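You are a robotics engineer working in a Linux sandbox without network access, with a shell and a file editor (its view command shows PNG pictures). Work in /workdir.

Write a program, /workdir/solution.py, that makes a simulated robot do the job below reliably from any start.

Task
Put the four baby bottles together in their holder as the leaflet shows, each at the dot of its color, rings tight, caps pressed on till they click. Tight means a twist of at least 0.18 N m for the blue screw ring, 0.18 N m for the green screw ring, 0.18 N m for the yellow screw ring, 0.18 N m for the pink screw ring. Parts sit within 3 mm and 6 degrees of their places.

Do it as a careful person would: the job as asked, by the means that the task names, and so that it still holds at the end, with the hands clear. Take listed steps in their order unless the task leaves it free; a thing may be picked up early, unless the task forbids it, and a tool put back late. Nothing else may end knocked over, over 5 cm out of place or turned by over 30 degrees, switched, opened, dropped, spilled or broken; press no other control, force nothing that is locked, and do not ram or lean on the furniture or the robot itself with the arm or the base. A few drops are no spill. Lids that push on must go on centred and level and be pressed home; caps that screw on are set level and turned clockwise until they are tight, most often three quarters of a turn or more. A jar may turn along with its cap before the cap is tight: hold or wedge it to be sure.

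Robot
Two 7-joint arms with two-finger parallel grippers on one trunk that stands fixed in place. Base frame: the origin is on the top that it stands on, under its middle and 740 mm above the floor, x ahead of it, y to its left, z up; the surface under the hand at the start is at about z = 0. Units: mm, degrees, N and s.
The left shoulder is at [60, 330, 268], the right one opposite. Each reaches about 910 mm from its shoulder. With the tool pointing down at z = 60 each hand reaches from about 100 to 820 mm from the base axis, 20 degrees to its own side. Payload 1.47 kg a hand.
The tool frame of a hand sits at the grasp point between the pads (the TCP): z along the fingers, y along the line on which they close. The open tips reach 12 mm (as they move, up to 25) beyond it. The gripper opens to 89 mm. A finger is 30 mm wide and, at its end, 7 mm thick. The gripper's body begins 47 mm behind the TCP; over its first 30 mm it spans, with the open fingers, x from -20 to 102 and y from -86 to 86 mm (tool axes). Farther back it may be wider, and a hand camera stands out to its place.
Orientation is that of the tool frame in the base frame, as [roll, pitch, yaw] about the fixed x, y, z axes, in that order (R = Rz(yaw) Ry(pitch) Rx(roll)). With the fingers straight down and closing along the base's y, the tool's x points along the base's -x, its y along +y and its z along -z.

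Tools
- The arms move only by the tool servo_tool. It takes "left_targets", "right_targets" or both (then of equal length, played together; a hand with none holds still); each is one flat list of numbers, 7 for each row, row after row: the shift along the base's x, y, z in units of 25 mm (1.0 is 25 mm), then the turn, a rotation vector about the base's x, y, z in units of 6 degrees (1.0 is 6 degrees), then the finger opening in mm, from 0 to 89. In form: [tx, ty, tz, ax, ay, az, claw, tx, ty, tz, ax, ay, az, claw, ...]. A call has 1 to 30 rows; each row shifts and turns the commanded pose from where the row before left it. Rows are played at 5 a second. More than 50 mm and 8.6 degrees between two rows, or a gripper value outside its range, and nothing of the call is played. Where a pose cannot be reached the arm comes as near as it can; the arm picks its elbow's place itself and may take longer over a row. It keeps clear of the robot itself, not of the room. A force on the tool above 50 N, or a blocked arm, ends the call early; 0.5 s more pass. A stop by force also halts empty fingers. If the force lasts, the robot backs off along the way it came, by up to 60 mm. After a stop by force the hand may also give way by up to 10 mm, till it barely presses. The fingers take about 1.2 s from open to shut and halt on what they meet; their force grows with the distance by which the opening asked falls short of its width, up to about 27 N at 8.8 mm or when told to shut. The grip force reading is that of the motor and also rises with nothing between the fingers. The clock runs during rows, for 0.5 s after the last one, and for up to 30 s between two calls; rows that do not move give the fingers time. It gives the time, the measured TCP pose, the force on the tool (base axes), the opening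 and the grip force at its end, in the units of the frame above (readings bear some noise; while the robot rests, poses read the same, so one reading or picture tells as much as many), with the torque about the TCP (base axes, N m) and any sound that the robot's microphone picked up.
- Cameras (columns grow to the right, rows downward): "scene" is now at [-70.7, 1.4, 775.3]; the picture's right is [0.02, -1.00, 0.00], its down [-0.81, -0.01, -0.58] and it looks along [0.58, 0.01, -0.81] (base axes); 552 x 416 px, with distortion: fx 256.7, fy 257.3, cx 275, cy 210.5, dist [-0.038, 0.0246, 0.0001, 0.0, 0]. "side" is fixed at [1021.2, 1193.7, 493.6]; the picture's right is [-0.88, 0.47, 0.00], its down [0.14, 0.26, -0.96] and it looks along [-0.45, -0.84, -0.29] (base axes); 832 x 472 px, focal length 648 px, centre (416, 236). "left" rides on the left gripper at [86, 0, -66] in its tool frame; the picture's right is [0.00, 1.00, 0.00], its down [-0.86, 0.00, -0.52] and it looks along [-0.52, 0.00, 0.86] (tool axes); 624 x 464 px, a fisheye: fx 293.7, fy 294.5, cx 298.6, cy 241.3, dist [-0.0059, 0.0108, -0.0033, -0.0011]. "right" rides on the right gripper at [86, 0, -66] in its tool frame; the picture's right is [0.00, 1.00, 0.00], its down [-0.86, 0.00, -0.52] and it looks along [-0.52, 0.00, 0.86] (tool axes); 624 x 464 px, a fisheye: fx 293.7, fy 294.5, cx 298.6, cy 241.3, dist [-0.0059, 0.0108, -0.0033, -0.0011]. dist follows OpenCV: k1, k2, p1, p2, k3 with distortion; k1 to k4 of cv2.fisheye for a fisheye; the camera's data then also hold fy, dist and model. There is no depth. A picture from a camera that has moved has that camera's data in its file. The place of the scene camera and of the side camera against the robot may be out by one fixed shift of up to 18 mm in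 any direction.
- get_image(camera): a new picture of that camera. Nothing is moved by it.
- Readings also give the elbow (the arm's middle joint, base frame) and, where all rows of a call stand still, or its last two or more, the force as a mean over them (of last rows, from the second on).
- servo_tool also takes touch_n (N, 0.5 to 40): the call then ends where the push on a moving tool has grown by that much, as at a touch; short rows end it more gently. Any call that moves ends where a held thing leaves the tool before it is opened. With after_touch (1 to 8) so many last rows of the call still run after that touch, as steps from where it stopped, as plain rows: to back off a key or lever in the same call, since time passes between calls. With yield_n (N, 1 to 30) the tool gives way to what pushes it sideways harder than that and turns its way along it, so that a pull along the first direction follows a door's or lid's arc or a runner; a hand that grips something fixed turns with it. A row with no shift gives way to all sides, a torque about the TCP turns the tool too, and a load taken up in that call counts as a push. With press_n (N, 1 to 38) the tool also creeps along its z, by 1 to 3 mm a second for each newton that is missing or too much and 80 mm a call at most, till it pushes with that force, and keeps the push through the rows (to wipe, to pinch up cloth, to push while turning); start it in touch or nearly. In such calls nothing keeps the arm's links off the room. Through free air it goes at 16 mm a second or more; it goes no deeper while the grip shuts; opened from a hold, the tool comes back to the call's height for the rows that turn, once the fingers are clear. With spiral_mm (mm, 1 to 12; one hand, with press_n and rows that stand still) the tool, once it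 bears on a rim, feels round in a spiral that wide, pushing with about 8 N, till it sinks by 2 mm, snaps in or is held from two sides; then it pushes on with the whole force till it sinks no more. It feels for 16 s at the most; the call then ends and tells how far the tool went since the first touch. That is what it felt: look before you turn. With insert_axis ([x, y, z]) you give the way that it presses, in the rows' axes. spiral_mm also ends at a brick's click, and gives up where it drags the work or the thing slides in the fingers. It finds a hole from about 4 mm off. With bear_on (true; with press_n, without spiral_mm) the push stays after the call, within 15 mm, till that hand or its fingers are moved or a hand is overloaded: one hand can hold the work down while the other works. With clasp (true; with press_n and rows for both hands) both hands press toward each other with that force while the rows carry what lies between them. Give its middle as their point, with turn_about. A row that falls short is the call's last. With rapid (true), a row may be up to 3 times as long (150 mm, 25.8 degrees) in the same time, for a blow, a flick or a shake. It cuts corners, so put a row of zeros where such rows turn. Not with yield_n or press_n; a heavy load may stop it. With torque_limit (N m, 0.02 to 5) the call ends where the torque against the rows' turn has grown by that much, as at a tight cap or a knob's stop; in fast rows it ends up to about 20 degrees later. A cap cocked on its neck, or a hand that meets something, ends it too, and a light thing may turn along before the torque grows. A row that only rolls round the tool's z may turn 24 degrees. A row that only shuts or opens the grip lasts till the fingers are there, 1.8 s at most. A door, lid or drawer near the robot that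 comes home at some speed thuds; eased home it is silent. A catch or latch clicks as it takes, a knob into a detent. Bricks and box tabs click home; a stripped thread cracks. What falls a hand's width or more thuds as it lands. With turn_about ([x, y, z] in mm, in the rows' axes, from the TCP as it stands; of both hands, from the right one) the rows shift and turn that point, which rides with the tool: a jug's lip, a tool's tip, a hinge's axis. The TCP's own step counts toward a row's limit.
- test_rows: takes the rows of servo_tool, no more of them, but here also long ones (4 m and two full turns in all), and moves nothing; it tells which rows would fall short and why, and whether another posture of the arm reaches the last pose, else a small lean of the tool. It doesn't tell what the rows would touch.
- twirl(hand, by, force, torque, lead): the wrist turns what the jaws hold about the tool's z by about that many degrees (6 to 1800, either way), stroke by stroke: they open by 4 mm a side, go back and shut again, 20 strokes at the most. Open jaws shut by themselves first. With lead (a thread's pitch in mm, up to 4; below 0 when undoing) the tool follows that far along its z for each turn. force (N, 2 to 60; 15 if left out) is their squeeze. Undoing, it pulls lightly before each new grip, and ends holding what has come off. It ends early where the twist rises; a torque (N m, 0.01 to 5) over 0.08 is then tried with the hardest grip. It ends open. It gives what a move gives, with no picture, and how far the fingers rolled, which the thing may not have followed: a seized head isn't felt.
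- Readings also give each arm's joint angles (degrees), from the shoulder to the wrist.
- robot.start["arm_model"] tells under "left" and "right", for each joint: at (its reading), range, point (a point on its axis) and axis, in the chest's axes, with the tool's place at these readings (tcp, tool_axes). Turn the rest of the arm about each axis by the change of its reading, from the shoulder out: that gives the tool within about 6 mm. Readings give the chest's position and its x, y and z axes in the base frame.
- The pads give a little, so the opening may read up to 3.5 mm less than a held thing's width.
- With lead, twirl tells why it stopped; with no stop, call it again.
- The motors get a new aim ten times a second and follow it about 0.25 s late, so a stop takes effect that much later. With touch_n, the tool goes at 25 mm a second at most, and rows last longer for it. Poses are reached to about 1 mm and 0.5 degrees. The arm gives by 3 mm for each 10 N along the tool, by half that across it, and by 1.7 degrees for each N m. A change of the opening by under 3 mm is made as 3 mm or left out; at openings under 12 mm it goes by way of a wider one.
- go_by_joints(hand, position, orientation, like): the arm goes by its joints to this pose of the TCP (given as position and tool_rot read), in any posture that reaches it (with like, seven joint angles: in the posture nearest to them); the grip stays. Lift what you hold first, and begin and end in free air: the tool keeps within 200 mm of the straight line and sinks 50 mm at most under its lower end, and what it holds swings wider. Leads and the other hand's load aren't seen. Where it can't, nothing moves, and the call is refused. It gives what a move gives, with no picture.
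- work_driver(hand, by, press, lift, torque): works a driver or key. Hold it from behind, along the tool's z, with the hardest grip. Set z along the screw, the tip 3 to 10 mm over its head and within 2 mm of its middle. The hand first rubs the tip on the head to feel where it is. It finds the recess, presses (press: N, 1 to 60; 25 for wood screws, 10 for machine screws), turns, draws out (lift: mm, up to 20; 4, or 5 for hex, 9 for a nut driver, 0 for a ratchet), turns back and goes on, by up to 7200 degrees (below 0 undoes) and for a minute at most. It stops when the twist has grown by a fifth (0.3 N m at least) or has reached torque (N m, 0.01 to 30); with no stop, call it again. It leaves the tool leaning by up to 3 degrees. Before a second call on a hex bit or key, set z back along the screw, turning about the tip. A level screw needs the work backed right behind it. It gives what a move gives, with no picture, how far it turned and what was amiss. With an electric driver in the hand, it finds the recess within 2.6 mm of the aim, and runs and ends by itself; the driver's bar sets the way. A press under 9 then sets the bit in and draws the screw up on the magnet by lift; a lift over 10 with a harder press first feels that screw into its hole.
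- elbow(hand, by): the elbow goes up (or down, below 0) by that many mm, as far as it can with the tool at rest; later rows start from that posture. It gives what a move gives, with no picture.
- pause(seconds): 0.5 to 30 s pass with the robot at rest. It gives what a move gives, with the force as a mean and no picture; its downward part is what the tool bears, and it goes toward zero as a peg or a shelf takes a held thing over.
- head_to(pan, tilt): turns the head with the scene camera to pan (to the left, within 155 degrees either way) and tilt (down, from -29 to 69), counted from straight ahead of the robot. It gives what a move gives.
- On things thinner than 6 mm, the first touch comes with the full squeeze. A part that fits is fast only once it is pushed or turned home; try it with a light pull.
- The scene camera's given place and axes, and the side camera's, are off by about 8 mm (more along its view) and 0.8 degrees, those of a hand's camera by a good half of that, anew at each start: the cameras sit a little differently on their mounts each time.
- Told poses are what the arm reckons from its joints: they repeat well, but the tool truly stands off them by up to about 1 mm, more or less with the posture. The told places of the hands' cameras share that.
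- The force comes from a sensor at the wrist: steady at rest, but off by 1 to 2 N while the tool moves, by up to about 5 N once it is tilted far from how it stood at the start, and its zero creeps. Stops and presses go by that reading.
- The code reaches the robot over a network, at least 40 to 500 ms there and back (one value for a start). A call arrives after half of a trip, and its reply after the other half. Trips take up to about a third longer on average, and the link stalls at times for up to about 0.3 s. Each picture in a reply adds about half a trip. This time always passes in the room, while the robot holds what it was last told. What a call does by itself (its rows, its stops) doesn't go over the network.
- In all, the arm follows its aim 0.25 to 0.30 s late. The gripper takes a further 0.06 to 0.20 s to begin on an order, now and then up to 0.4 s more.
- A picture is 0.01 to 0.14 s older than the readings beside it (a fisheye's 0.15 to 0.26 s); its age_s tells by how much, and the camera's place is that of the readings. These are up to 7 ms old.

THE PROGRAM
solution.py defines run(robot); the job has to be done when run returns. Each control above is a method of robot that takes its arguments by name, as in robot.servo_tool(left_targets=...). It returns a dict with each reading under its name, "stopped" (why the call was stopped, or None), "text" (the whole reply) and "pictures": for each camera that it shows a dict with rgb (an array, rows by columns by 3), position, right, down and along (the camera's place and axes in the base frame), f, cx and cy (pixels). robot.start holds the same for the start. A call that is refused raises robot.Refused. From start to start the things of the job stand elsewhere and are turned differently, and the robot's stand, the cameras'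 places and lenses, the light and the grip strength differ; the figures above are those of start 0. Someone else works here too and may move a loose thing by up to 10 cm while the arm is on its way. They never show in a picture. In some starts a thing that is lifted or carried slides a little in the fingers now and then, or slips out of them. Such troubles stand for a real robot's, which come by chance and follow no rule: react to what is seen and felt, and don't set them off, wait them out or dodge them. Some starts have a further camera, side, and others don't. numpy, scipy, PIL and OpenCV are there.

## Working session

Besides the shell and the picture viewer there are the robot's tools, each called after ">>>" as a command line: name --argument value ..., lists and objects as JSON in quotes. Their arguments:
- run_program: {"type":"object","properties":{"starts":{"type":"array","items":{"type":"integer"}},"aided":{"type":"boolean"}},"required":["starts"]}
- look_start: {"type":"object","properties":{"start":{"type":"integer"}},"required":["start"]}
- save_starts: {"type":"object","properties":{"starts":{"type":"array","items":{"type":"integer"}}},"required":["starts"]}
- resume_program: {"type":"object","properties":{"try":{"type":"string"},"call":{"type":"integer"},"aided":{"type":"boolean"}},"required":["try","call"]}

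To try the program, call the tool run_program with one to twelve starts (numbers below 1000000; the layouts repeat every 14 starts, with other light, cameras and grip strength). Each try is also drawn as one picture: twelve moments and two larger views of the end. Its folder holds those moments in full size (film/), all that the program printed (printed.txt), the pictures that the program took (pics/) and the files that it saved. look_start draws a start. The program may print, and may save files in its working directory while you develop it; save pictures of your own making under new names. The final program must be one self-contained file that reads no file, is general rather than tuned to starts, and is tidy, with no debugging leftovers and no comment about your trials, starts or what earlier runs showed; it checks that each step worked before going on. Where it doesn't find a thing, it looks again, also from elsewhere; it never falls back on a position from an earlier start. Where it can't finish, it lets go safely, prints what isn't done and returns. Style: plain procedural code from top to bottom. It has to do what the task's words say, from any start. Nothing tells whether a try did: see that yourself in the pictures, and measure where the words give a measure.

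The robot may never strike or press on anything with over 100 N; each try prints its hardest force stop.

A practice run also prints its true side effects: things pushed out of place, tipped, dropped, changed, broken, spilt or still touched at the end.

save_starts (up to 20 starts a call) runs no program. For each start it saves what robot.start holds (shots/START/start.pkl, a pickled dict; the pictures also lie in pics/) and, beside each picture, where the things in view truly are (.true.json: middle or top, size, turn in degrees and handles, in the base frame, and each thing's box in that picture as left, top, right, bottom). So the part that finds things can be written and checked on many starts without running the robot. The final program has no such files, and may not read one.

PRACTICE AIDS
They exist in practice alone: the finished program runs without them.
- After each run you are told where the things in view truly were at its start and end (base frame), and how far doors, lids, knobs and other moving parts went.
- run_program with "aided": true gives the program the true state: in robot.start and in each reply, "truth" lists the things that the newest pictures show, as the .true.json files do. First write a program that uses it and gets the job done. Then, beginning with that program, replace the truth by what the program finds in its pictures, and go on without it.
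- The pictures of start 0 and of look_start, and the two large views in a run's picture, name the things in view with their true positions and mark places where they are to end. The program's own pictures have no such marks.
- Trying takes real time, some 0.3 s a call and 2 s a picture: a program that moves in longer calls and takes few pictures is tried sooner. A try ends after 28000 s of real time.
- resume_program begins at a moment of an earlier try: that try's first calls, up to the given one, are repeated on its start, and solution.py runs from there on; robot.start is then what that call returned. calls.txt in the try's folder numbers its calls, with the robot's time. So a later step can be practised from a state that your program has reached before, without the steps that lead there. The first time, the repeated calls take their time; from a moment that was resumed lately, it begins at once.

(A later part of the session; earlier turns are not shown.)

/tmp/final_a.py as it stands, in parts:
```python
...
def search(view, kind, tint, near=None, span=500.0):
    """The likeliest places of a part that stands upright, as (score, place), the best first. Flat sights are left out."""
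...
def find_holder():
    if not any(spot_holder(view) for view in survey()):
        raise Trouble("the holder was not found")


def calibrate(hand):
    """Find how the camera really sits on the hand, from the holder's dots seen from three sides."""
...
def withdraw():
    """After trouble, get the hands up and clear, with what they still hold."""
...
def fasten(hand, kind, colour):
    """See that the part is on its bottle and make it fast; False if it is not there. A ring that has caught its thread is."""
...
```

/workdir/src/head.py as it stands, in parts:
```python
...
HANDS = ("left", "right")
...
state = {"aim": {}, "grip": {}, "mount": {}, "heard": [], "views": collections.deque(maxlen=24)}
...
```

```bash
cd /workdir && cat src/vision.py src/debug.py; cat build.sh sm.sh lg.sh rc.sh; cat /tmp/sq.py
```

```text
# ---------------------------------------------------------------- seeing

def mounted(view, offset):
    """The view with its camera shifted (mm) and turned (degrees) along the camera's own axes."""
    told = view["told"]
    axes = Rotation.from_matrix(np.stack([told["right"], told["down"], told["along"]], 1)).as_matrix()
    return dict(view, eye=told["position"] + axes @ offset[:3], axes=axes @ turn(offset[3:]))


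def develop(picture, offset):
    """A hand camera's picture with its tints and its field of edges (directions doubled, contrast evened out)."""
    light = np.log(cv2.GaussianBlur(picture["rgb"].astype(np.float32), (0, 0), 0.8) + 4.0)
    red, green, blue = np.moveaxis(light, -1, 0)
    chroma = red - (green + blue) / 2 + 0.866j * (green - blue)
    palest = light.min(-1)
    grey = chroma[palest >= np.percentile(palest, 75)]
    white = np.median(grey.real) + 1j * np.median(grey.imag)
    hue, depth = (np.angle(chroma - white, deg=True) + 60) % 360 - 60, np.abs(chroma - white)
    tints = {name: ((hue >= a) & (hue <= b) & (depth >= c) & (depth <= d) & (light.max(-1) > 3.3)).astype(np.uint8)
             for name, (a, b, c, d) in TINTS.items()}
    light = np.dstack([light.mean(-1), chroma.real, chroma.imag]).astype(np.float32)
    slope = cv2.Scharr(light, -1, 1, 0) + 1j * cv2.Scharr(light, -1, 0, 1)
    edges = (slope ** 2) @ np.array([1.0, 0.5, 0.5], np.float32)
    edges /= cv2.GaussianBlur(np.abs(edges), (0, 0), 2.0) + 3.0 * np.median(np.abs(edges[palest >= np.median(palest)]))
    return mounted({"told": picture, "tints": tints, "depth": depth, "gone": [], "hits": {}, "trusted": offset.any(),
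                    "light": light[..., 0].copy(), "edges": np.dstack([edges.real, edges.imag])}, offset)


def look(hand):
    picture = state["robot"].get_image(camera=hand)["pictures"][hand]
    return develop(picture, state["mount"].get(hand, np.zeros(6)))


def project(view, points):
    """Pixels of points given in the base frame."""
    lens = view["told"]
    x, y, z = np.moveaxis((points - view["eye"]) @ view["axes"], -1, 0)
    radial = np.hypot(x, y) + 1e-9
    angle = np.arctan2(radial, z)
    scale = angle * np.polyval([*lens["dist"][::-1], 1.0], angle ** 2) / radial
    return np.stack([lens["cx"] + lens["f"] * x * scale, lens["cy"] + lens["fy"] * y * scale], -1)


def unproject(view, pixels, z):
    """Points at the given height that show at these pixels."""
    lens = view["told"]
    x, y = (pixels[..., 0] - lens["cx"]) / lens["f"], (pixels[..., 1] - lens["cy"]) / lens["fy"]
    angle = radial = np.hypot(x, y) + 1e-9
    for _ in range(4):
        angle = radial / np.polyval([*lens["dist"][::-1], 1.0], angle ** 2)
    rays = np.stack([x / radial * np.sin(angle), y / radial * np.sin(angle), np.cos(angle)], -1) @ view["axes"].T
    return view["eye"] + rays * ((z - view["eye"][2]) / np.minimum(rays[..., 2:], -1e-3))


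def sample(image, pixels):
    return np.concatenate([cv2.remap(image, pixels[first:first + 30000].astype(np.float32), None, cv2.INTER_LINEAR)
                           for first in range(0, len(pixels), 30000)])


def spokes(count):
    return np.vstack([heading(np.arange(count) * 360.0 / count), np.zeros(count)]).T


def outlines(view, kind, places, count):
    """Points on the edges of an upright thing at each of the places, and the edges' directions there."""
    outward, offsets = spokes(count), places - view["eye"]
    points = []
    for circles in EDGES[kind]:
        radii, heights = np.array(circles, float).T
        outer = (((offsets @ outward.T)[..., None] + radii) / (-offsets[:, 2, None, None] - heights)).argmax(-1)
        points.append(places[:, None] + radii[outer, None] * outward + heights[outer, None] * UP)
    return np.concatenate(points, 1), np.tile(np.cross(UP, outward), (len(points), 1))


def follows(view, points, along):
    """How well the picture's edges follow each set of points in its directions: 0 by chance, over 1 at best."""
    pixels = project(view, points)
    way = (project(view, points + 0.1 * along) - pixels) @ np.array([1.0, 1j])
    edges = sample(view["edges"], pixels) @ np.array([1.0, 1j])
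    return -(edges * (way.conj() / (np.abs(way) + 1e-9)) ** 2).real.mean(1)


def match(view, kind, places, count=48):
    return follows(view, *outlines(view, kind, places, count))


def tinted(view, kind, tint, places):
    """The share of a thing at each of the places that has this tint."""
    radius, height = SKIN[kind]
    return sample(view["tints"][tint], project(view, places[:, None] + radius * spokes(10) + height * UP)).mean(1)


def grid(middle, span, step):
    steps = np.arange(-(span // step), span // step + 1) * step
    return middle + np.stack(np.meshgrid(steps, steps, [0.0]), -1).reshape(-1, 3)


def fit(view, kind, near, span):
    """The level place near the given one that a thing fits best, and how well."""
    for step in (1.0, 0.2):
        places = grid(near, span, step)
        scores = match(view, kind, places)
        near, span = places[scores.argmax()], 1.1
    return near, scores.max()


def filled(view, kind, tint, place):
    """How well the tint fills the outline of a thing at this place and keeps within it, from 0 to 1."""
    pixels = project(view, outlines(view, kind, place[None], 48)[0][0, :48])
    middle = (pixels.min(0) + pixels.max(0)) / 2
    sizes = np.array([0.2, 0.5, 0.82, 1.25])[:, None, None]
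    core, half, brim, beyond = sample(view["tints"][tint], middle + sizes * (pixels - middle)).mean(1)
    inside = brim if kind in ("ring", "bottle") else brim * (core + half) / 2
    return np.sqrt(inside) * (1.0 - beyond if tint in COLOURS else 1.0)


def levels(kind):
    """The heights at which a loose part's foot may be: on a board or on the table, a tube's in its stand."""
    return (PLATE_Z + 3.0,) if kind == "tube" else (PLATE_Z, 0.0)


def search(view, kind, tint, near=None, span=500.0):
    """The likeliest places of a part that stands upright, as (score, place), the best first. Flat sights are left out."""
    height, found = view["eye"][2] - PLATE_Z - SKIN[kind][1], []
    for z in levels(kind):
        places = grid(at(view["eye"] if near is None else near, z), span, height / 130.0)
        places = places[apart(places, view["eye"]) < 1.35 * height]
        scores = np.zeros(len(places))
        for first in range(0, len(places), 4000):
            likely = first + np.flatnonzero(tinted(view, kind, tint, places[first:first + 4000]) > 0.45)
            scores[likely] = match(view, kind, places[likely], count=16) if len(likely) else 0.0
        for _ in range(12):
            if scores.max(initial=0.0) > 0.3:
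                place, score = fit(view, kind, places[scores.argmax()], height / 130.0)
                found.append((score * filled(view, kind, tint, place), place))
                scores[apart(places, place) < 20.0] = 0.0
    return sorted(found, key=lambda item: -item[0])


def fit_heights(view, kind, near):
    """Like fit, once for each height at which the foot may be; the thing stays on the line of sight."""
    middle = near + SKIN[kind][1] * UP - view["eye"]
    return [fit(view, kind, near + middle * (z - near[2]) / middle[2], 3.0) for z in levels(kind)]


def dots(view):
    """Pixel and place of everything that looks like a dot on the holder, by colour."""
    found = {colour: [] for colour in COLOURS}
    for colour in COLOURS:
        _, labels, stats, _ = cv2.connectedComponentsWithStats(view["tints"][colour])
        for label in np.flatnonzero((stats[:, 4] > 20) & (stats[:, 4] < 4000)):
            rows, columns = np.nonzero(labels == label)
            weights = view["depth"][rows, columns]
            core = weights > 0.55 * np.percentile(weights, 80)
            pixels = np.stack([columns, rows], 1)
            radii = 2 * np.sqrt(np.abs(np.linalg.eigvalsh(np.cov(unproject(view, pixels[core], DOT_Z)[:, :2].T))))
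            if np.all(np.abs(radii - DOT_RADIUS) < 1.5):
                pixel = np.average(pixels, 0, weights)
                found[colour].append((pixel, unproject(view, pixel, DOT_Z)))
    return found




# ---- development wrapper
import pickle, traceback, time as _time
LOG = open('log.txt', 'w'); REC = []; CTX = []
np.set_printoptions(precision=1, suppress=True, linewidth=250)
def _f(x):
    if isinstance(x, dict): return '{..}'
    if isinstance(x, (tuple, list)): return '(' + ' '.join(_f(y) for y in x) + ')'
    if isinstance(x, np.ndarray): return '[' + ','.join(f'{y:.1f}' for y in x.ravel()) + ']' if x.size < 9 else 'M'
    if isinstance(x, (float, np.floating)): return f'{x:.2f}'
    return str(x)[:150]
def log(*a): print(f"{state['last']['time_s']:.0f}", ' ' * len(CTX), *[x if isinstance(x, str) else _f(x) for x in a], file=LOG, flush=True)
def _wrap(name, enter=True, only=None):
    f = globals()[name]
    def g(*a, **k):
        show = only is None or CTX and CTX[-1] in only
        if enter and show: log('>' + name, a)
        CTX.append(name)
        try: r = f(*a, **k)
        finally: CTX.pop()
        if show and r is not None: log('<' + name, *([] if enter else [a]), r)
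        return r
    globals()[name] = g
_play, _look, _run = play, look, run
def play(hand, poses, **o):
    r = _play(hand, poses, **o); l = state['last']; _truth(l)
    odd = [x for x in l['text'].split('\n') if 'short' in x or not x.startswith(('left', 'right', 'chest', 'head', 'time_s', 'stopped', 'hardest', 'stops')) and x.strip()]
    if r or odd or CTX and CTX[-1] in ('press', 'stroke', 'sink', 'fingers', 'ease', 'roll', 'pick_fallen', 'turn_over'):
        log('.' + (CTX[-1] if CTX else ''), reading(hand, 'position'), reading(hand, 'tool_rot'), 'F', reading(hand, 'ft_force'), 'Mz', l[hand + '_moment'][2], 'g', l[hand + '_finger_gap'], l[hand + '_grasp_force'], (r or '').split('; the commanded')[0][-90:], ' '.join(odd)[-250:] + (str(l[hand + '_joint angles']) if 'short' in l['text'] else ''))
    return r
_note = note
def note(reply):
    if 'leant' in reply['text'] and CTX and CTX[-1] == 'by_joints' or 'heard' in reply['text'] and CTX and CTX[-1] == 'by_joints': log('.joints', ' '.join(x for x in reply['text'].split('\n') if 'leant' in x or 'heard' in x))
    return _note(reply)
_bj = by_joints
def by_joints(hand, position, rotation, joints):
    CTX.append('by_joints')
    try: r = _bj(hand, position, rotation, joints)
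    finally: CTX.pop()
    if not r: log('REFUSED', hand, position, joints)
    return r
def _truth(reply):
    if not state['held'] or 'truth' not in reply: return
    p, r = pose(state['held']['hand']); kind = state['held']['kind']
    near = [(np.linalg.norm(np.array(t['centre']) - p), i) for i, t in enumerate(reply['truth']) if 'centre' in t and kind in t['name']]
    if not near: return
    t = reply['truth'][min(near)[1]]
    if min(near)[0] < 90: log('TRUE', CTX[-1] if CTX else '', t['name'], (np.array(t['centre']) - p) @ r, 'tilt', t.get('tilt'), 'exp', state['held']['foot'] + PARTS[kind]['height'] / 2 * upright(0, state['held']['lean'])[2])
    b = [u for u in reply['truth'] if u['name'] == state['job'][1] + ' baby bottle']
    if min(near)[0] < 75 and b and kind != 'bottle' and 'lower' in CTX and np.linalg.norm(np.subtract(t['centre'], b[0]['centre'])[:2]) < 20: log('OFF', kind, np.subtract(t['centre'], b[0]['centre']) @ r)
def look(hand):
    reply = state['robot'].get_image(camera=hand); _truth(reply)
    v = develop(reply['pictures'][hand], state['mount'].get(hand, np.zeros(6))); REC.append((list(CTX), state.get('job'), hand, v['told'], pose(hand), state['mount'].get(hand), state.get('wells'), state.get('facing'), (state['held'] or {}).get('foot'), reply.get('truth'))); log('look', len(REC) - 1, hand, pose(hand)[0], 'q', reading(hand, 'joint angles').round())
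    return v
_mount = mount
ONLY = None
ARM = {'left': {'at': [42.49, 18.37, 4.17, 83.54, -1.34, 78.18, -133.25], 'range': [[-175.0, 175.0], [-116.0, 118.0], [-175.0, 175.0], [-3.0, 181.0], [-175.0, 175.0], [-95.0, 178.0], [-175.0, 175.0]], 'point': [[60.0, 330.0, 0.0], [60.0, 330.0, 0.0], [128.1, 267.6, 278.1], [162.1, 231.2, 261.6], [404.1, -23.2, 267.1], [404.1, -23.2, 267.1], [456.2, -78.5, 170.0]], 'axis': [[0.0, 0.0, -1.0], [0.6755, 0.7374, 0.0], [-0.2324, 0.2129, -0.949], [0.7246, 0.6888, -0.0229], [-0.6708, 0.7126, 0.2055], [0.7281, 0.6855, -0.0001], [0.0005, -0.0003, 1.0]], 'slides': [False, False, False, False, False, False, False], 'tcp': [456.1, -78.4, 20.2], 'tool_axes': [[-1.0, -0.0003, 0.0005], [-0.0003, 1.0, 0.0003], [-0.0005, 0.0003, -1.0]]}, 'right': {'at': [-79.79, -15.29, -7.99, 121.82, -2.22, 73.31, 93.11], 'range': [[-175.0, 175.0], [-116.0, 118.0], [-175.0, 175.0], [-3.0, 181.0], [-175.0, 175.0], [-95.0, 178.0], [-175.0, 175.0]], 'point': [[60.0, -330.0, 0.0], [60.0, -330.0, 0.0], [46.3, -254.0, 282.7], [48.0, -304.6, 296.4], [64.2, -654.6, 272.4], [64.2, -654.6, 272.4], [68.3, -730.5, 175.4]], 'axis': [[0.0, 0.0, 1.0], [0.9842, 0.1773, 0.0], [-0.0468, 0.2595, 0.9646], [0.9984, 0.0436, 0.0367], [0.0523, -0.9566, -0.2867], [0.9985, 0.0547, -0.0004], [-0.0004, -0.0005, -1.0]], 'slides': [False, False, False, False, False, False, False], 'tcp': [68.2, -730.6, 25.6], 'tool_axes': [[-1.0, -0.0004, 0.0004], [-0.0004, 1.0, -0.0005], [-0.0004, -0.0005, -1.0]]}}
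def mount(kind, colour, *a):
    if ONLY and kind not in ONLY and (kind, colour) not in ONLY: return None
    state['job'] = kind, colour
    return _mount(kind, colour, *a)
for n in ('mount', 'calibrate', 'hover', 'pick', 'set_on', 'stroke', 'press_home', 'put_back', 'screw_ring', 'fasten', 'change_posture', 'lower', 'recover', 'pick_fallen', 'turn_over', 'straighten', 'pick_by_knob'):
    if n in globals(): _wrap(n)
for n in ('fit_heights',): _wrap(n, False)
_wrap('inspect', False, ())
_sf, _pg = search_fallen, plan_grip
def search_fallen(views, kind, tint, spots):
    t = _time.process_time(); r = _sf(views, kind, tint, spots)
    tr = [(np.array(u['centre']), u.get('tilt')) for u in REC[-1][9] or [] if kind in u['name'] and r and apart(np.array(u['centre']), r[0][1]) < 20]
    log('SF', len(views), kind, *[f'{s:.2f} {_f(m)} t{np.degrees(np.arccos(a[2])):.0f}' for s, m, a in r[:1] + [x for x in r if apart(x[1], r[0][1]) > 15 or x[2] @ r[0][2] < .8][:1]], 'true', tr, f'cpu{_time.process_time() - t:.0f}')
    return r
def plan_grip(hand, kind, middle, axis, things):
    t = _time.process_time(); p, r = _pg(hand, kind, middle, axis, things)
    log('PLAN', p, 'z', r[:, 2] * 10, 'x', r[:, 0] * 10, 'needed', lean_for(r, axis), 'clear', clearance(*hand_balls(p[None], r[None], kind), middle[2] - rest_height(kind, axis[2])[0], things)[0], 'n', len(things) - 12)
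    return p, r
class Trouble(Exception):
    def __init__(self, text): super().__init__(text); log('!trouble', text)
for n in ('press', 'sink', 'fingers', 'ease', 'roll', 'overlook', 'swing', 'search'): _wrap(n, False, ())
_wrap('fit', False, ('set_on', 'fasten', 'hover', 'hand_over'))
def run(robot):
    if 'arm_model' not in robot.start: robot.start['arm_model'] = ARM
    try: _run(robot)
    except Exception: log(traceback.format_exc()); print(traceback.format_exc()[-400:])
    log('mounts', *state['mount'].values())
    pickle.dump(REC, open('rec.pkl', 'wb'))
#!/bin/bash
cd /workdir; cat src/head.py src/motion.py src/vision.py src/fallen.py src/job.py "$@" > solution.py; python3 -m py_compile solution.py; rm -rf __pycache__
#!/bin/bash
# summary of runs: sm.sh PREFIX
for r in runs/$1*; do echo "== $r $(tail -1 $r/log.txt | cut -d' ' -f1)s $(cat $r/printed.txt | tr '\n' ';' | cut -c1-300)"
awk '/>mount/{j=$3" "$4} /!trouble|Trace|Error|SLID|thud|crack|>hand_over|>put_back|blocked|left the tool/{print $1,j,substr($0,index($0,$2))}' $r/log.txt | sed 's/\[-\?1[78][0-9.]*,[-0-9.]*,/[/; s/stopped in row [0-9]* ([a-z]* hand): //' | cut -c1-${2:-150} | head -${3:-14}; done
#!/bin/bash
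sed 's/({\.\.} /(/; s/stopped in row [0-9]* ([a-z]* hand): //; s/the force on the tool changed by as much as was asked/TOUCH/; s/^\([0-9]*\) */\1 /; s/\[-\?180.0,/[180,/' runs/$1/log.txt | cut -c1-${2:-200}
#!/bin/bash
# recovery story of a run: rc.sh RUN [from] [to] [width]
awk -v a=${2:-0} -v b=${3:-99999} '$1>=a && $1<=b' runs/$1/log.txt | grep -E 'DROP|RESULT|SF 3|PLAN|!trouble|<pick_fallen|\.(pick_fallen|turn_over).*(stopped|reach)|>turn_over|>put_back|<hover|<fasten|<lower|Error|thud' | sed 's/^\([0-9]*\) */\1 /; s/stopped in row [0-9]* ([a-z]* hand): //; s/the force on the tool changed by as much as was asked/TOUCH/; s/\.[0-9]\([],]\)/\1/g; s/ cpu[0-9]*//; s/ Mz [-0-9.]*//; s/the fingers did not get round the fallen/MISS/' | awk '{k=$2 $3 $4 $5; if (k!=p || $2!="!trouble") print; p=k}' | cut -c1-${4:-130}

def assemble():
    global bring
    left=reading('right','position'); real=bring; first=[1]
    def bring(*a):
        if first: first.pop(); state['left at']=left
        return real(*a)
    withdraw(); find_holder()
    for hand in HANDS[::-1]: calibrate(hand)
    state['next']=dict(pink='tube',yellow='tube',green='tube',blue='nipple')
    log('RESULT', str(mount('tube','pink')))
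```

```bash
cd /workdir && ls runs | tail -15; ls runs/049_start317 | head; sed -n 360,470p runs/049_start317/calls.txt | cut -c1-220
```

```text
047_start302
047_start305
047_start307
047_start308
048_start307
049_start309
049_start310
049_start311
049_start312
049_start313
049_start314
049_start315
049_start316
049_start317
049_start318
calls.txt
film
film.png
pics
printed.txt
solution.py
360 590.4 s servo_tool
361 591.7 s servo_tool
362 593.9 s servo_tool
363 594.9 s servo_tool
364 596.5 s servo_tool
365 598.9 s servo_tool
366 601.1 s servo_tool
367 603.0 s servo_tool
368 604.4 s servo_tool
369 605.6 s servo_tool
370 606.6 s servo_tool
371 608.5 s servo_tool
372 610.9 s servo_tool
373 612.8 s servo_tool
374 614.0 s servo_tool
375 615.5 s servo_tool
376 616.7 s go_by_joints
377 616.8 s get_image
378 618.5 s servo_tool
379 619.5 s servo_tool
380 620.5 s servo_tool
381 623.1 s servo_tool
382 625.3 s servo_tool
383 627.6 s servo_tool
384 629.4 s servo_tool
385 630.8 s servo_tool
386 632.2 s servo_tool
387 633.3 s go_by_joints
388 633.4 s get_image
389 635.2 s servo_tool
390 636.2 s servo_tool
391 637.1 s servo_tool
392 639.8 s servo_tool
393 641.3 s servo_tool
394 643.7 s servo_tool
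395 645.5 s servo_tool
396 646.7 s servo_tool
397 648.1 s servo_tool
398 649.2 s go_by_joints
399 649.2 s get_image
400 651.0 s servo_tool
401 652.0 s servo_tool
402 653.0 s servo_tool
403 655.6 s servo_tool
404 657.2 s servo_tool
405 659.6 s servo_tool
406 661.6 s servo_tool
407 663.0 s servo_tool
408 664.3 s servo_tool
409 665.6 s go_by_joints
410 665.7 s get_image
411 667.5 s servo_tool
412 668.5 s servo_tool
413 669.5 s servo_tool
414 672.1 s servo_tool
415 673.6 s servo_tool
416 676.0 s servo_tool
417 678.1 s servo_tool
418 679.5 s servo_tool
419 681.0 s servo_tool
420 682.1 s go_by_joints
421 682.1 s get_image
422 683.9 s servo_tool
423 685.0 s servo_tool
424 686.1 s servo_tool
425 688.7 s servo_tool
426 690.9 s servo_tool
427 693.2 s servo_tool
428 695.1 s servo_tool
429 696.3 s servo_tool
430 697.7 s servo_tool
431 698.8 s go_by_joints
432 698.9 s get_image
433 700.6 s servo_tool
434 701.6 s servo_tool
435 702.6 s servo_tool
436 705.2 s servo_tool
437 707.4 s servo_tool
438 709.7 s servo_tool
439 711.7 s servo_tool
440 713.1 s servo_tool
441 714.5 s servo_tool
442 715.6 s go_by_joints
443 715.7 s get_image
444 717.5 s servo_tool
445 718.5 s servo_tool
446 719.5 s servo_tool
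447 722.1 s servo_tool
448 724.0 s servo_tool
449 726.4 s servo_tool
450 728.6 s servo_tool
451 730.0 s servo_tool
452 731.4 s servo_tool
453 732.5 s go_by_joints
454 732.6 s get_image
455 734.4 s servo_tool
456 735.4 s servo_tool
457 736.4 s servo_tool
458 739.0 s servo_tool
459 740.9 s servo_tool
460 743.3 s servo_tool
461 745.6 s servo_tool
462 747.0 s servo_tool
463 748.4 s servo_tool
464 749.5 s go_by_joints
465 749.6 s get_image
466 751.4 s servo_tool
467 752.4 s servo_tool
468 753.4 s servo_tool
469 756.0 s servo_tool
470 757.6 s servo_tool
```

```bash
cd /workdir && cat > /tmp/r317.py <<'EOF'

def assemble():
    withdraw(); find_holder()
    for hand in HANDS[::-1]: calibrate(hand)
    log('order', str(state['order']), *state['wells'])
    state['next']=dict(pink='ring',yellow='ring',green='ring',blue='ring')
    state.update({"heard": [], "tried": [], "taken at": None, "left at": None, 'job': ('ring','blue')})
    state['ring']['blue']=101.0
    for i in range(2):
        try:
            log('RESULT', str(fasten(HAND0,'ring','blue'))); break
        except Trouble as t:
            withdraw()
HAND0='right'
EOF
ls runs/049_start317/pics | sed -n '30,70p' | tr '\n' ' '; sed -n 335,376p runs/049_start317/calls.txt | tr '\n' ';'; cat runs/049_start317/printed.txt
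```

```text
041_right.png 043_right.json 043_right.png 050_right.json 050_right.png 060_right.json 060_right.png 065_right.json 065_right.png 067_right.json 067_right.png 074_right.json 074_right.png 084_right.json 084_right.png 089_right.json 089_right.png 091_right.json 091_right.png 098_right.json 098_right.png 107_right.json 107_right.png 112_right.json 112_right.png 114_right.json 114_right.png 120_right.json 120_right.png 130_right.json 130_right.png 134_right.json 134_right.png 137_right.json 137_right.png 145_right.json 145_right.png 155_right.json 155_right.png 170_right.json 170_right.png 335 533.1 s servo_tool;336 535.5 s servo_tool;337 540.4 s servo_tool;338 542.0 s servo_tool;339 543.4 s servo_tool;340 545.6 s servo_tool;341 546.6 s servo_tool;342 548.2 s servo_tool;343 550.6 s servo_tool;344 555.4 s servo_tool;345 557.0 s servo_tool;346 558.4 s servo_tool;347 560.6 s servo_tool;348 561.6 s servo_tool;349 563.4 s servo_tool;350 565.8 s servo_tool;351 570.6 s servo_tool;352 572.2 s servo_tool;353 573.6 s servo_tool;354 575.8 s servo_tool;355 576.8 s servo_tool;356 578.4 s servo_tool;357 580.8 s servo_tool;358 583.0 s servo_tool;359 588.0 s servo_tool;360 590.4 s servo_tool;361 591.7 s servo_tool;362 593.9 s servo_tool;363 594.9 s servo_tool;364 596.5 s servo_tool;365 598.9 s servo_tool;366 601.1 s servo_tool;367 603.0 s servo_tool;368 604.4 s servo_tool;369 605.6 s servo_tool;370 606.6 s servo_tool;371 608.5 s servo_tool;372 610.9 s servo_tool;373 612.8 s servo_tool;374 614.0 s servo_tool;375 615.5 s servo_tool;376 616.7 s go_by_joints;
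```

View /workdir/runs/049_start317/film.png

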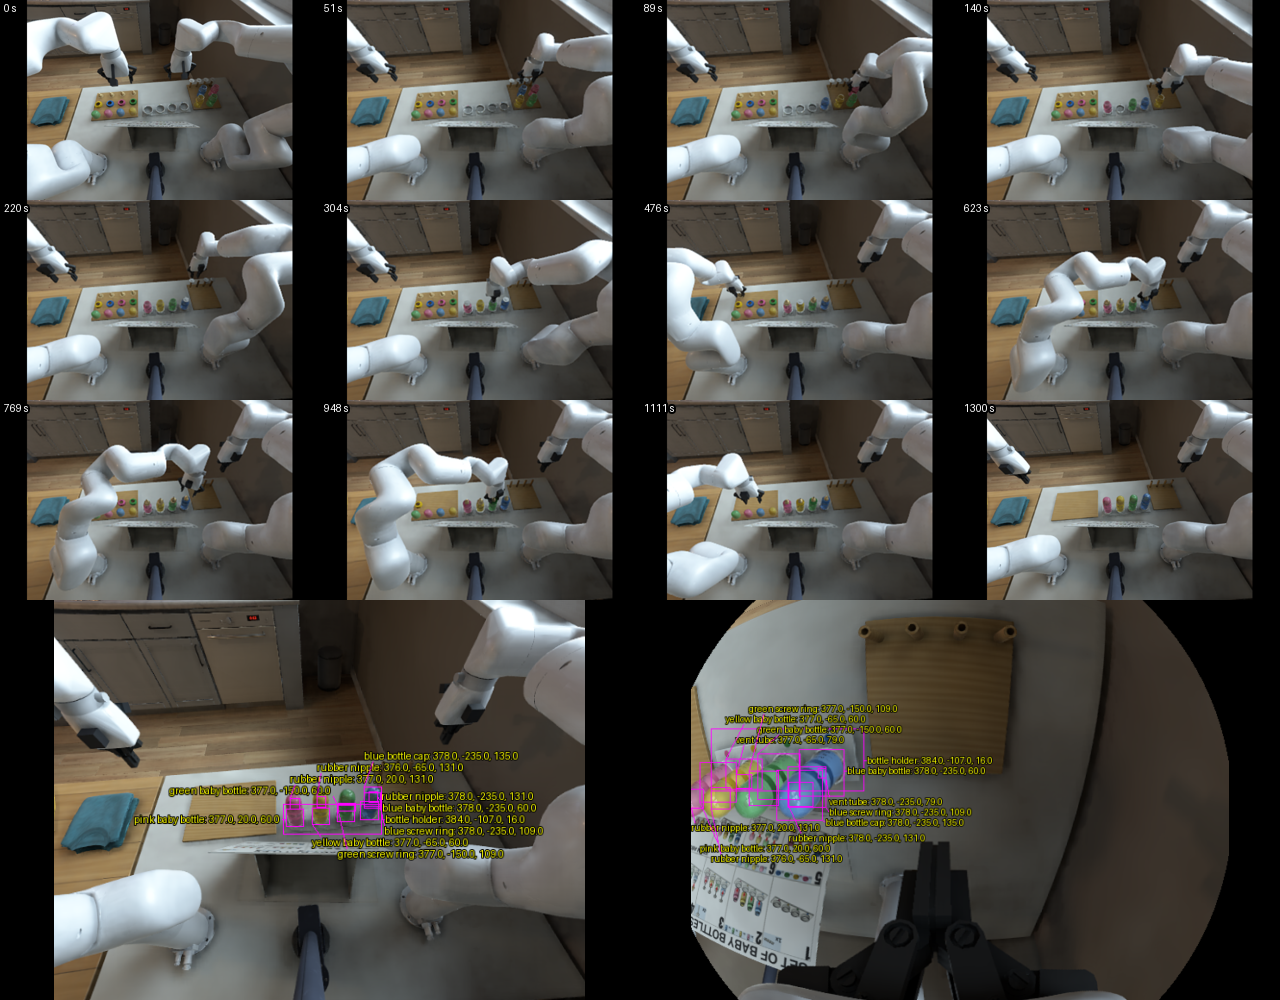

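```bash
cd /workdir && sed -i "s/HAND0='right'/HAND0='left'/" /tmp/r317.py && ./build.sh src/debug.py /tmp/r317.py
```

```text
(no output)
```

>>> resume_program --try "049_start317" --call 376

```text
start 317: the program ran to its end; ended at 697 s after 54 calls; force stops 4, the hardest at 58 N; side effects: none; picture: runs/050_start317/film.png
truly, at the start (base frame, mm): bottle holder middle [384.0, -108.0, 16.0], turned 91.0 degrees; blue baby bottle middle [473.0, -388.0, 60.0], turned 89.0 degrees; vent tube middle [563.0, -497.0, 52.0], turned 89.0 degrees; rubber nipple middle [546.0, 126.0, 28.0], turned 90.0 degrees; green baby bottle middle [388.0, -434.0, 60.0], turned 89.0 degrees; vent tube middle [564.0, -441.0, 52.0], turned 89.0 degrees; rubber nipple middle [546.0, 210.0, 28.0], turned 90.0 degrees; yellow baby bottle middle [390.0, -342.0, 60.0], turned 89.0 degrees; vent tube middle [565.0, -385.0, 52.0], turned 89.0 degrees; rubber nipple middle [546.0, 294.0, 28.0], turned 90.0 degrees; pink baby bottle middle [472.0, -480.0, 60.0], turned 89.0 degrees; vent tube middle [566.0, -329.0, 52.0], turned 89.0 degrees; rubber nipple middle [546.0, 378.0, 28.0], turned 90.0 degrees; blue screw ring middle [462.0, 294.0, 19.0], turned 90.0 degrees; blue bottle cap middle [376.0, 210.0, 33.0], turned 90.0 degrees; green screw ring middle [462.0, 126.0, 19.0], turned 90.0 degrees
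truly, at the end (base frame, mm): bottle holder middle [384.0, -108.0, 16.0], turned 91.0 degrees; blue baby bottle middle [378.0, -235.0, 60.0], turned 77.0 degrees; vent tube middle [377.0, -66.0, 79.0], turned 90.0 degrees; rubber nipple middle [378.0, -151.0, 131.0], turned 93.0 degrees; green baby bottle middle [378.0, -151.0, 60.0], turned 91.0 degrees; vent tube middle [378.0, -151.0, 79.0], turned 91.0 degrees; rubber nipple middle [376.0, 20.0, 131.0], turned 91.0 degrees; yellow baby bottle middle [377.0, -66.0, 60.0], turned 91.0 degrees; vent tube middle [378.0, -235.0, 79.0], turned 76.0 degrees; rubber nipple middle [378.0, -236.0, 131.0], turned 79.0 degrees; pink baby bottle middle [376.0, 20.0, 60.0], turned 90.0 degrees; vent tube middle [376.0, 20.0, 79.0], turned 88.0 degrees; rubber nipple middle [377.0, -66.0, 131.0], turned 92.0 degrees; blue screw ring middle [378.0, -235.0, 109.0], turned 125.0 degrees; blue bottle cap middle [376.0, 210.0, 33.0], turned 90.0 degrees; green screw ring middle [462.0, 126.0, 19.0], turned 90.0 degrees
not done: the pink bottle, from its ring on
not done: the yellow bottle, from its ring on
not done: the green bottle, from its ring on
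not done: the blue bottle, from its ring on
```

```bash
cd /workdir && cp /tmp/final_a.py solution.py; ./lg.sh 050_start317 230 | tail -50
```

```text
620 look 0 left [456.2,274.4,319.9] q [8.0,-15.0,0.0,118.0,-0.0,78.0,8.0]
625 look 1 right [433.9,-396.3,319.6] q [-12.0,-19.0,2.0,121.0,1.0,78.0,-11.0]
627 look 2 right [501.9,-96.8,319.4] q [20.0,4.0,8.0,97.0,-0.0,79.0,28.0]
627 >calibrate (right)
630 look 3 right [420.3,-138.6,239.9] q [27.0,-12.0,1.0,128.0,0.0,64.0,-33.0]
634 look 4 right [420.4,-138.5,239.5] q [24.0,-12.0,4.0,128.0,1.0,64.0,86.0]
636 look 5 right [420.4,-139.3,280.3] q [29.0,-14.0,-1.0,122.0,-0.0,71.0,27.0]
640 look 6 right [420.4,-139.6,150.0] q [28.0,-6.0,-0.0,137.0,0.0,49.0,27.0]
640 >calibrate (left)
648 look 7 left [418.7,-62.2,240.3] q [44.0,11.0,4.0,101.0,-1.0,68.0,109.0]
652 look 8 left [419.6,-61.5,240.0] q [44.0,12.0,4.0,101.0,-1.0,68.0,-11.0]
654 look 9 left [419.9,-61.5,280.9] q [47.0,10.0,1.0,96.0,-0.0,74.0,48.0]
658 look 10 left [419.1,-61.6,150.4] q [46.0,16.0,1.0,110.0,-0.0,54.0,49.0]
658 order ('pink', 'yellow', 'green', 'blue') [373.3,19.8,10.8] [374.8,-64.9,10.8] [376.4,-149.6,10.8] [377.9,-234.2,10.8]
658 >fasten (left ring blue)
661 look 11 left [348.1,-235.1,199.9] q [62.0,34.0,1.0,74.0,-1.0,72.0,65.0]
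661 <fit (ring [377.3,-235.3,101.0] 3.00) ([377.5,-233.9,101.0] 1.21)
661 <fit (nipple [377.3,-235.3,113.0] 3.00) ([376.9,-234.5,113.0] 1.07)
661 >screw_ring (left blue [377.5,-233.9,101.0])
664 .fingers [377.2,-234.1,180.1] [180,0.0,1.2] F [-0.5,0.1,-0.1] Mz 0.02 g 57.60 0.00  
665 .roll [377.5,-233.9,179.9] [180,0.0,19.1] F [-0.5,0.0,0.1] Mz 0.02 g 57.60 0.10  
669 .fingers [377.7,-233.5,138.4] [180,0.0,19.5] F [-0.8,0.1,0.4] Mz 0.02 g 47.20 26.60  
669 >stroke (left [377.5,-233.9,137.2] 19.38 -140.62 40.00 -0.10)
672 .press [377.7,-234.2,137.6] [180,0.0,19.6] F [0.4,-1.0,20.9] Mz 0.01 g 47.20 26.60  
674 .press [377.7,-234.5,137.4] [179.8,-0.1,19.5] F [-0.6,0.1,1.2] Mz 0.02 g 47.20 27.50 nd): the force on the tool passed its limit at 50 N (the readings are from after the stop) 
674 !trouble the push was stopped
675 .fingers [377.7,-234.6,137.3] [179.8,-0.1,19.5] F [-0.8,0.1,0.1] Mz 0.02 g 59.60 0.00  
676 >fasten (left ring blue)
678 look 12 left [347.2,-235.6,200.6] q [62.0,34.0,2.0,74.0,-1.0,72.0,65.0]
678 <fit (ring [377.8,-235.3,101.0] 3.00) ([377.4,-234.3,101.0] 1.22)
678 <fit (nipple [377.8,-235.3,113.0] 3.00) ([377.0,-234.7,113.0] 1.06)
678 >screw_ring (left blue [377.4,-234.3,101.0])
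680 .fingers [377.7,-234.7,179.2] [180,-0.1,0.9] F [-0.7,0.0,0.1] Mz 0.02 g 59.60 0.00  
681 .roll [377.8,-234.6,179.1] [179.9,0.0,19.2] F [-0.5,0.1,-0.1] Mz 0.02 g 59.60 0.00  
686 .fingers [377.8,-234.6,136.9] [180,0.0,19.2] F [-0.7,-0.1,0.5] Mz 0.02 g 47.20 26.90  
686 >stroke (left [377.4,-234.3,137.2] 19.36 -140.64 40.00 0.10)
688 .press [377.6,-234.9,135.2] [-179.9,0.0,19.4] F [0.3,-1.1,18.5] Mz 0.00 g 47.20 27.30  
690 .press [377.8,-235.2,135.3] [-179.8,0.1,19.4] F [-0.8,0.4,0.6] Mz 0.02 g 47.20 26.30 nd): the force on the tool passed its limit at 58 N (the readings are from after the stop) 
690 !trouble the push was stopped
692 .fingers [377.8,-235.2,135.3] [-179.8,0.1,19.4] F [-0.7,0.1,0.0] Mz 0.02 g 59.60 0.00  
697 mounts [4.5,1.6,5.9,0.1,0.5,0.3] [-2.4,-0.1,3.3,0.3,0.7,0.4]
```

```bash
cd /workdir && cat > /tmp/pr.py <<'EOF'
import re,glob,numpy as np
rows=[]
for f in sorted(glob.glob('runs/04[0-9]_*/log.txt')+glob.glob('runs/03[5-9]_*/log.txt')+glob.glob('runs/05*/log.txt')):
    L=open(f).read().split('\n'); i=0
    for i,l in enumerate(L):
        m=re.search(r'>(stroke|press_home) \((left|right) (.*)',l)
        if not m: continue
        if m[1]=='stroke' and ' 40.00 ' not in l: continue
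        fs=[];
        for k in L[i+1:i+14]:
            if '.press ' in k:
                p=re.findall(r'\[([-0-9.,]+)\]',k); pos=np.array(p[0].split(','),float); F=np.array(p[2].split(','),float)
                mm=re.search(r'limit at (\d+)',k)
                fs.append(-float(mm[1]) if mm else F[2])
            elif fs: break
        if len(fs)<2: continue
        sh=np.array([60,330 if m[2]=='left' else -330])
        rows.append((np.linalg.norm(pos[:2]-sh),m[1] if m[1]=='stroke' else m[3].split()[0],fs,f.split('/')[1]))
rows.sort(key=lambda r:r[0])
for lo in range(100,700,50):
  for kind in ('tube','stroke','cap'):
    R=[r for r in rows if lo<=r[0]<lo+50 and r[1]==kind]
    if R:
        a=np.array([r[2][0] for r in R]); b=np.array([r[2][1] for r in R])
        ok=b>0
        print(lo,kind,len(R),'first %.1f..%.1f'%(a.min(),a.max()),'second %.1f..%.1f med %.1f'%(b[ok].min(),b[ok].max(),np.median(b[ok])) if ok.any() else '', 'stops',sum(min(r[2])<-40 for r in R))
for r in rows:
    if min(r[2])<-40: print(r)
EOF
python3 /tmp/pr.py
```

```text
100 tube 17 first 13.0..21.1 second 31.6..37.6 med 36.7 stops 0
100 stroke 69 first 18.9..25.0 second 37.0..43.8 med 40.0 stops 0
100 cap 12 first 18.2..23.1 second 35.9..40.7 med 38.4 stops 0
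150 tube 5 first 13.3..18.2 second 33.8..37.3 med 36.9 stops 0
150 stroke 8 first 20.7..21.5 second 37.9..40.3 med 39.8 stops 0
150 cap 3 first 18.1..20.3 second 38.3..40.8 med 38.6 stops 0
200 tube 8 first 13.4..18.0 second 32.2..41.9 med 34.0 stops 0
200 cap 1 first 18.4..18.4 second 34.8..34.8 med 34.8 stops 0
300 tube 9 first 13.0..18.2 second 34.4..37.0 med 35.8 stops 0
300 stroke 2 first 19.8..20.0 second 40.0..40.6 med 40.3 stops 0
300 cap 2 first 17.1..19.0 second 36.2..38.2 med 37.2 stops 0
350 tube 43 first 13.5..19.6 second 32.7..39.5 med 36.8 stops 0
350 stroke 20 first 18.1..20.8 second 34.3..41.5 med 38.2 stops 0
350 cap 9 first 15.9..21.0 second 36.1..40.0 med 37.8 stops 0
400 tube 33 first 14.0..19.8 second 34.3..42.0 med 36.8 stops 0
400 stroke 46 first 16.5..24.6 second 34.1..41.7 med 39.2 stops 0
400 cap 16 first 16.4..20.7 second 35.9..40.8 med 38.5 stops 0
450 tube 30 first 14.4..20.8 second 34.4..39.6 med 37.8 stops 0
450 stroke 42 first 18.0..23.5 second 33.7..43.3 med 39.8 stops 0
450 cap 22 first 16.9..22.9 second 35.9..41.1 med 38.5 stops 0
500 tube 15 first 15.1..20.9 second 36.0..41.2 med 38.1 stops 0
500 stroke 37 first 17.9..23.9 second 36.7..42.2 med 39.7 stops 0
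500 cap 18 first 17.7..21.5 second 36.9..41.8 med 39.8 stops 0
550 tube 21 first 15.1..21.6 second 36.4..42.2 med 38.7 stops 0
550 stroke 41 first 18.1..23.5 second 36.9..41.4 med 39.5 stops 0
550 cap 18 first 18.0..21.1 second 37.0..41.0 med 39.5 stops 0
600 tube 1 first 17.0..17.0 second 37.4..37.4 med 37.4 stops 0
600 stroke 29 first 18.5..23.7 second 36.5..41.1 med 39.3 stops 3
600 cap 7 first 19.2..22.5 second 37.9..40.3 med 39.1 stops 0
650 stroke 2 first 21.6..22.0 second 37.8..40.4 med 39.1 stops 0
(np.float64(615.1258814259078), 'stroke', [np.float64(23.2), -58.0], '041_start196')
(np.float64(647.7604032356409), 'stroke', [np.float64(20.9), -50.0], '050_start317')
(np.float64(648.4195246906127), 'stroke', [np.float64(18.5), -58.0], '050_start317')
```

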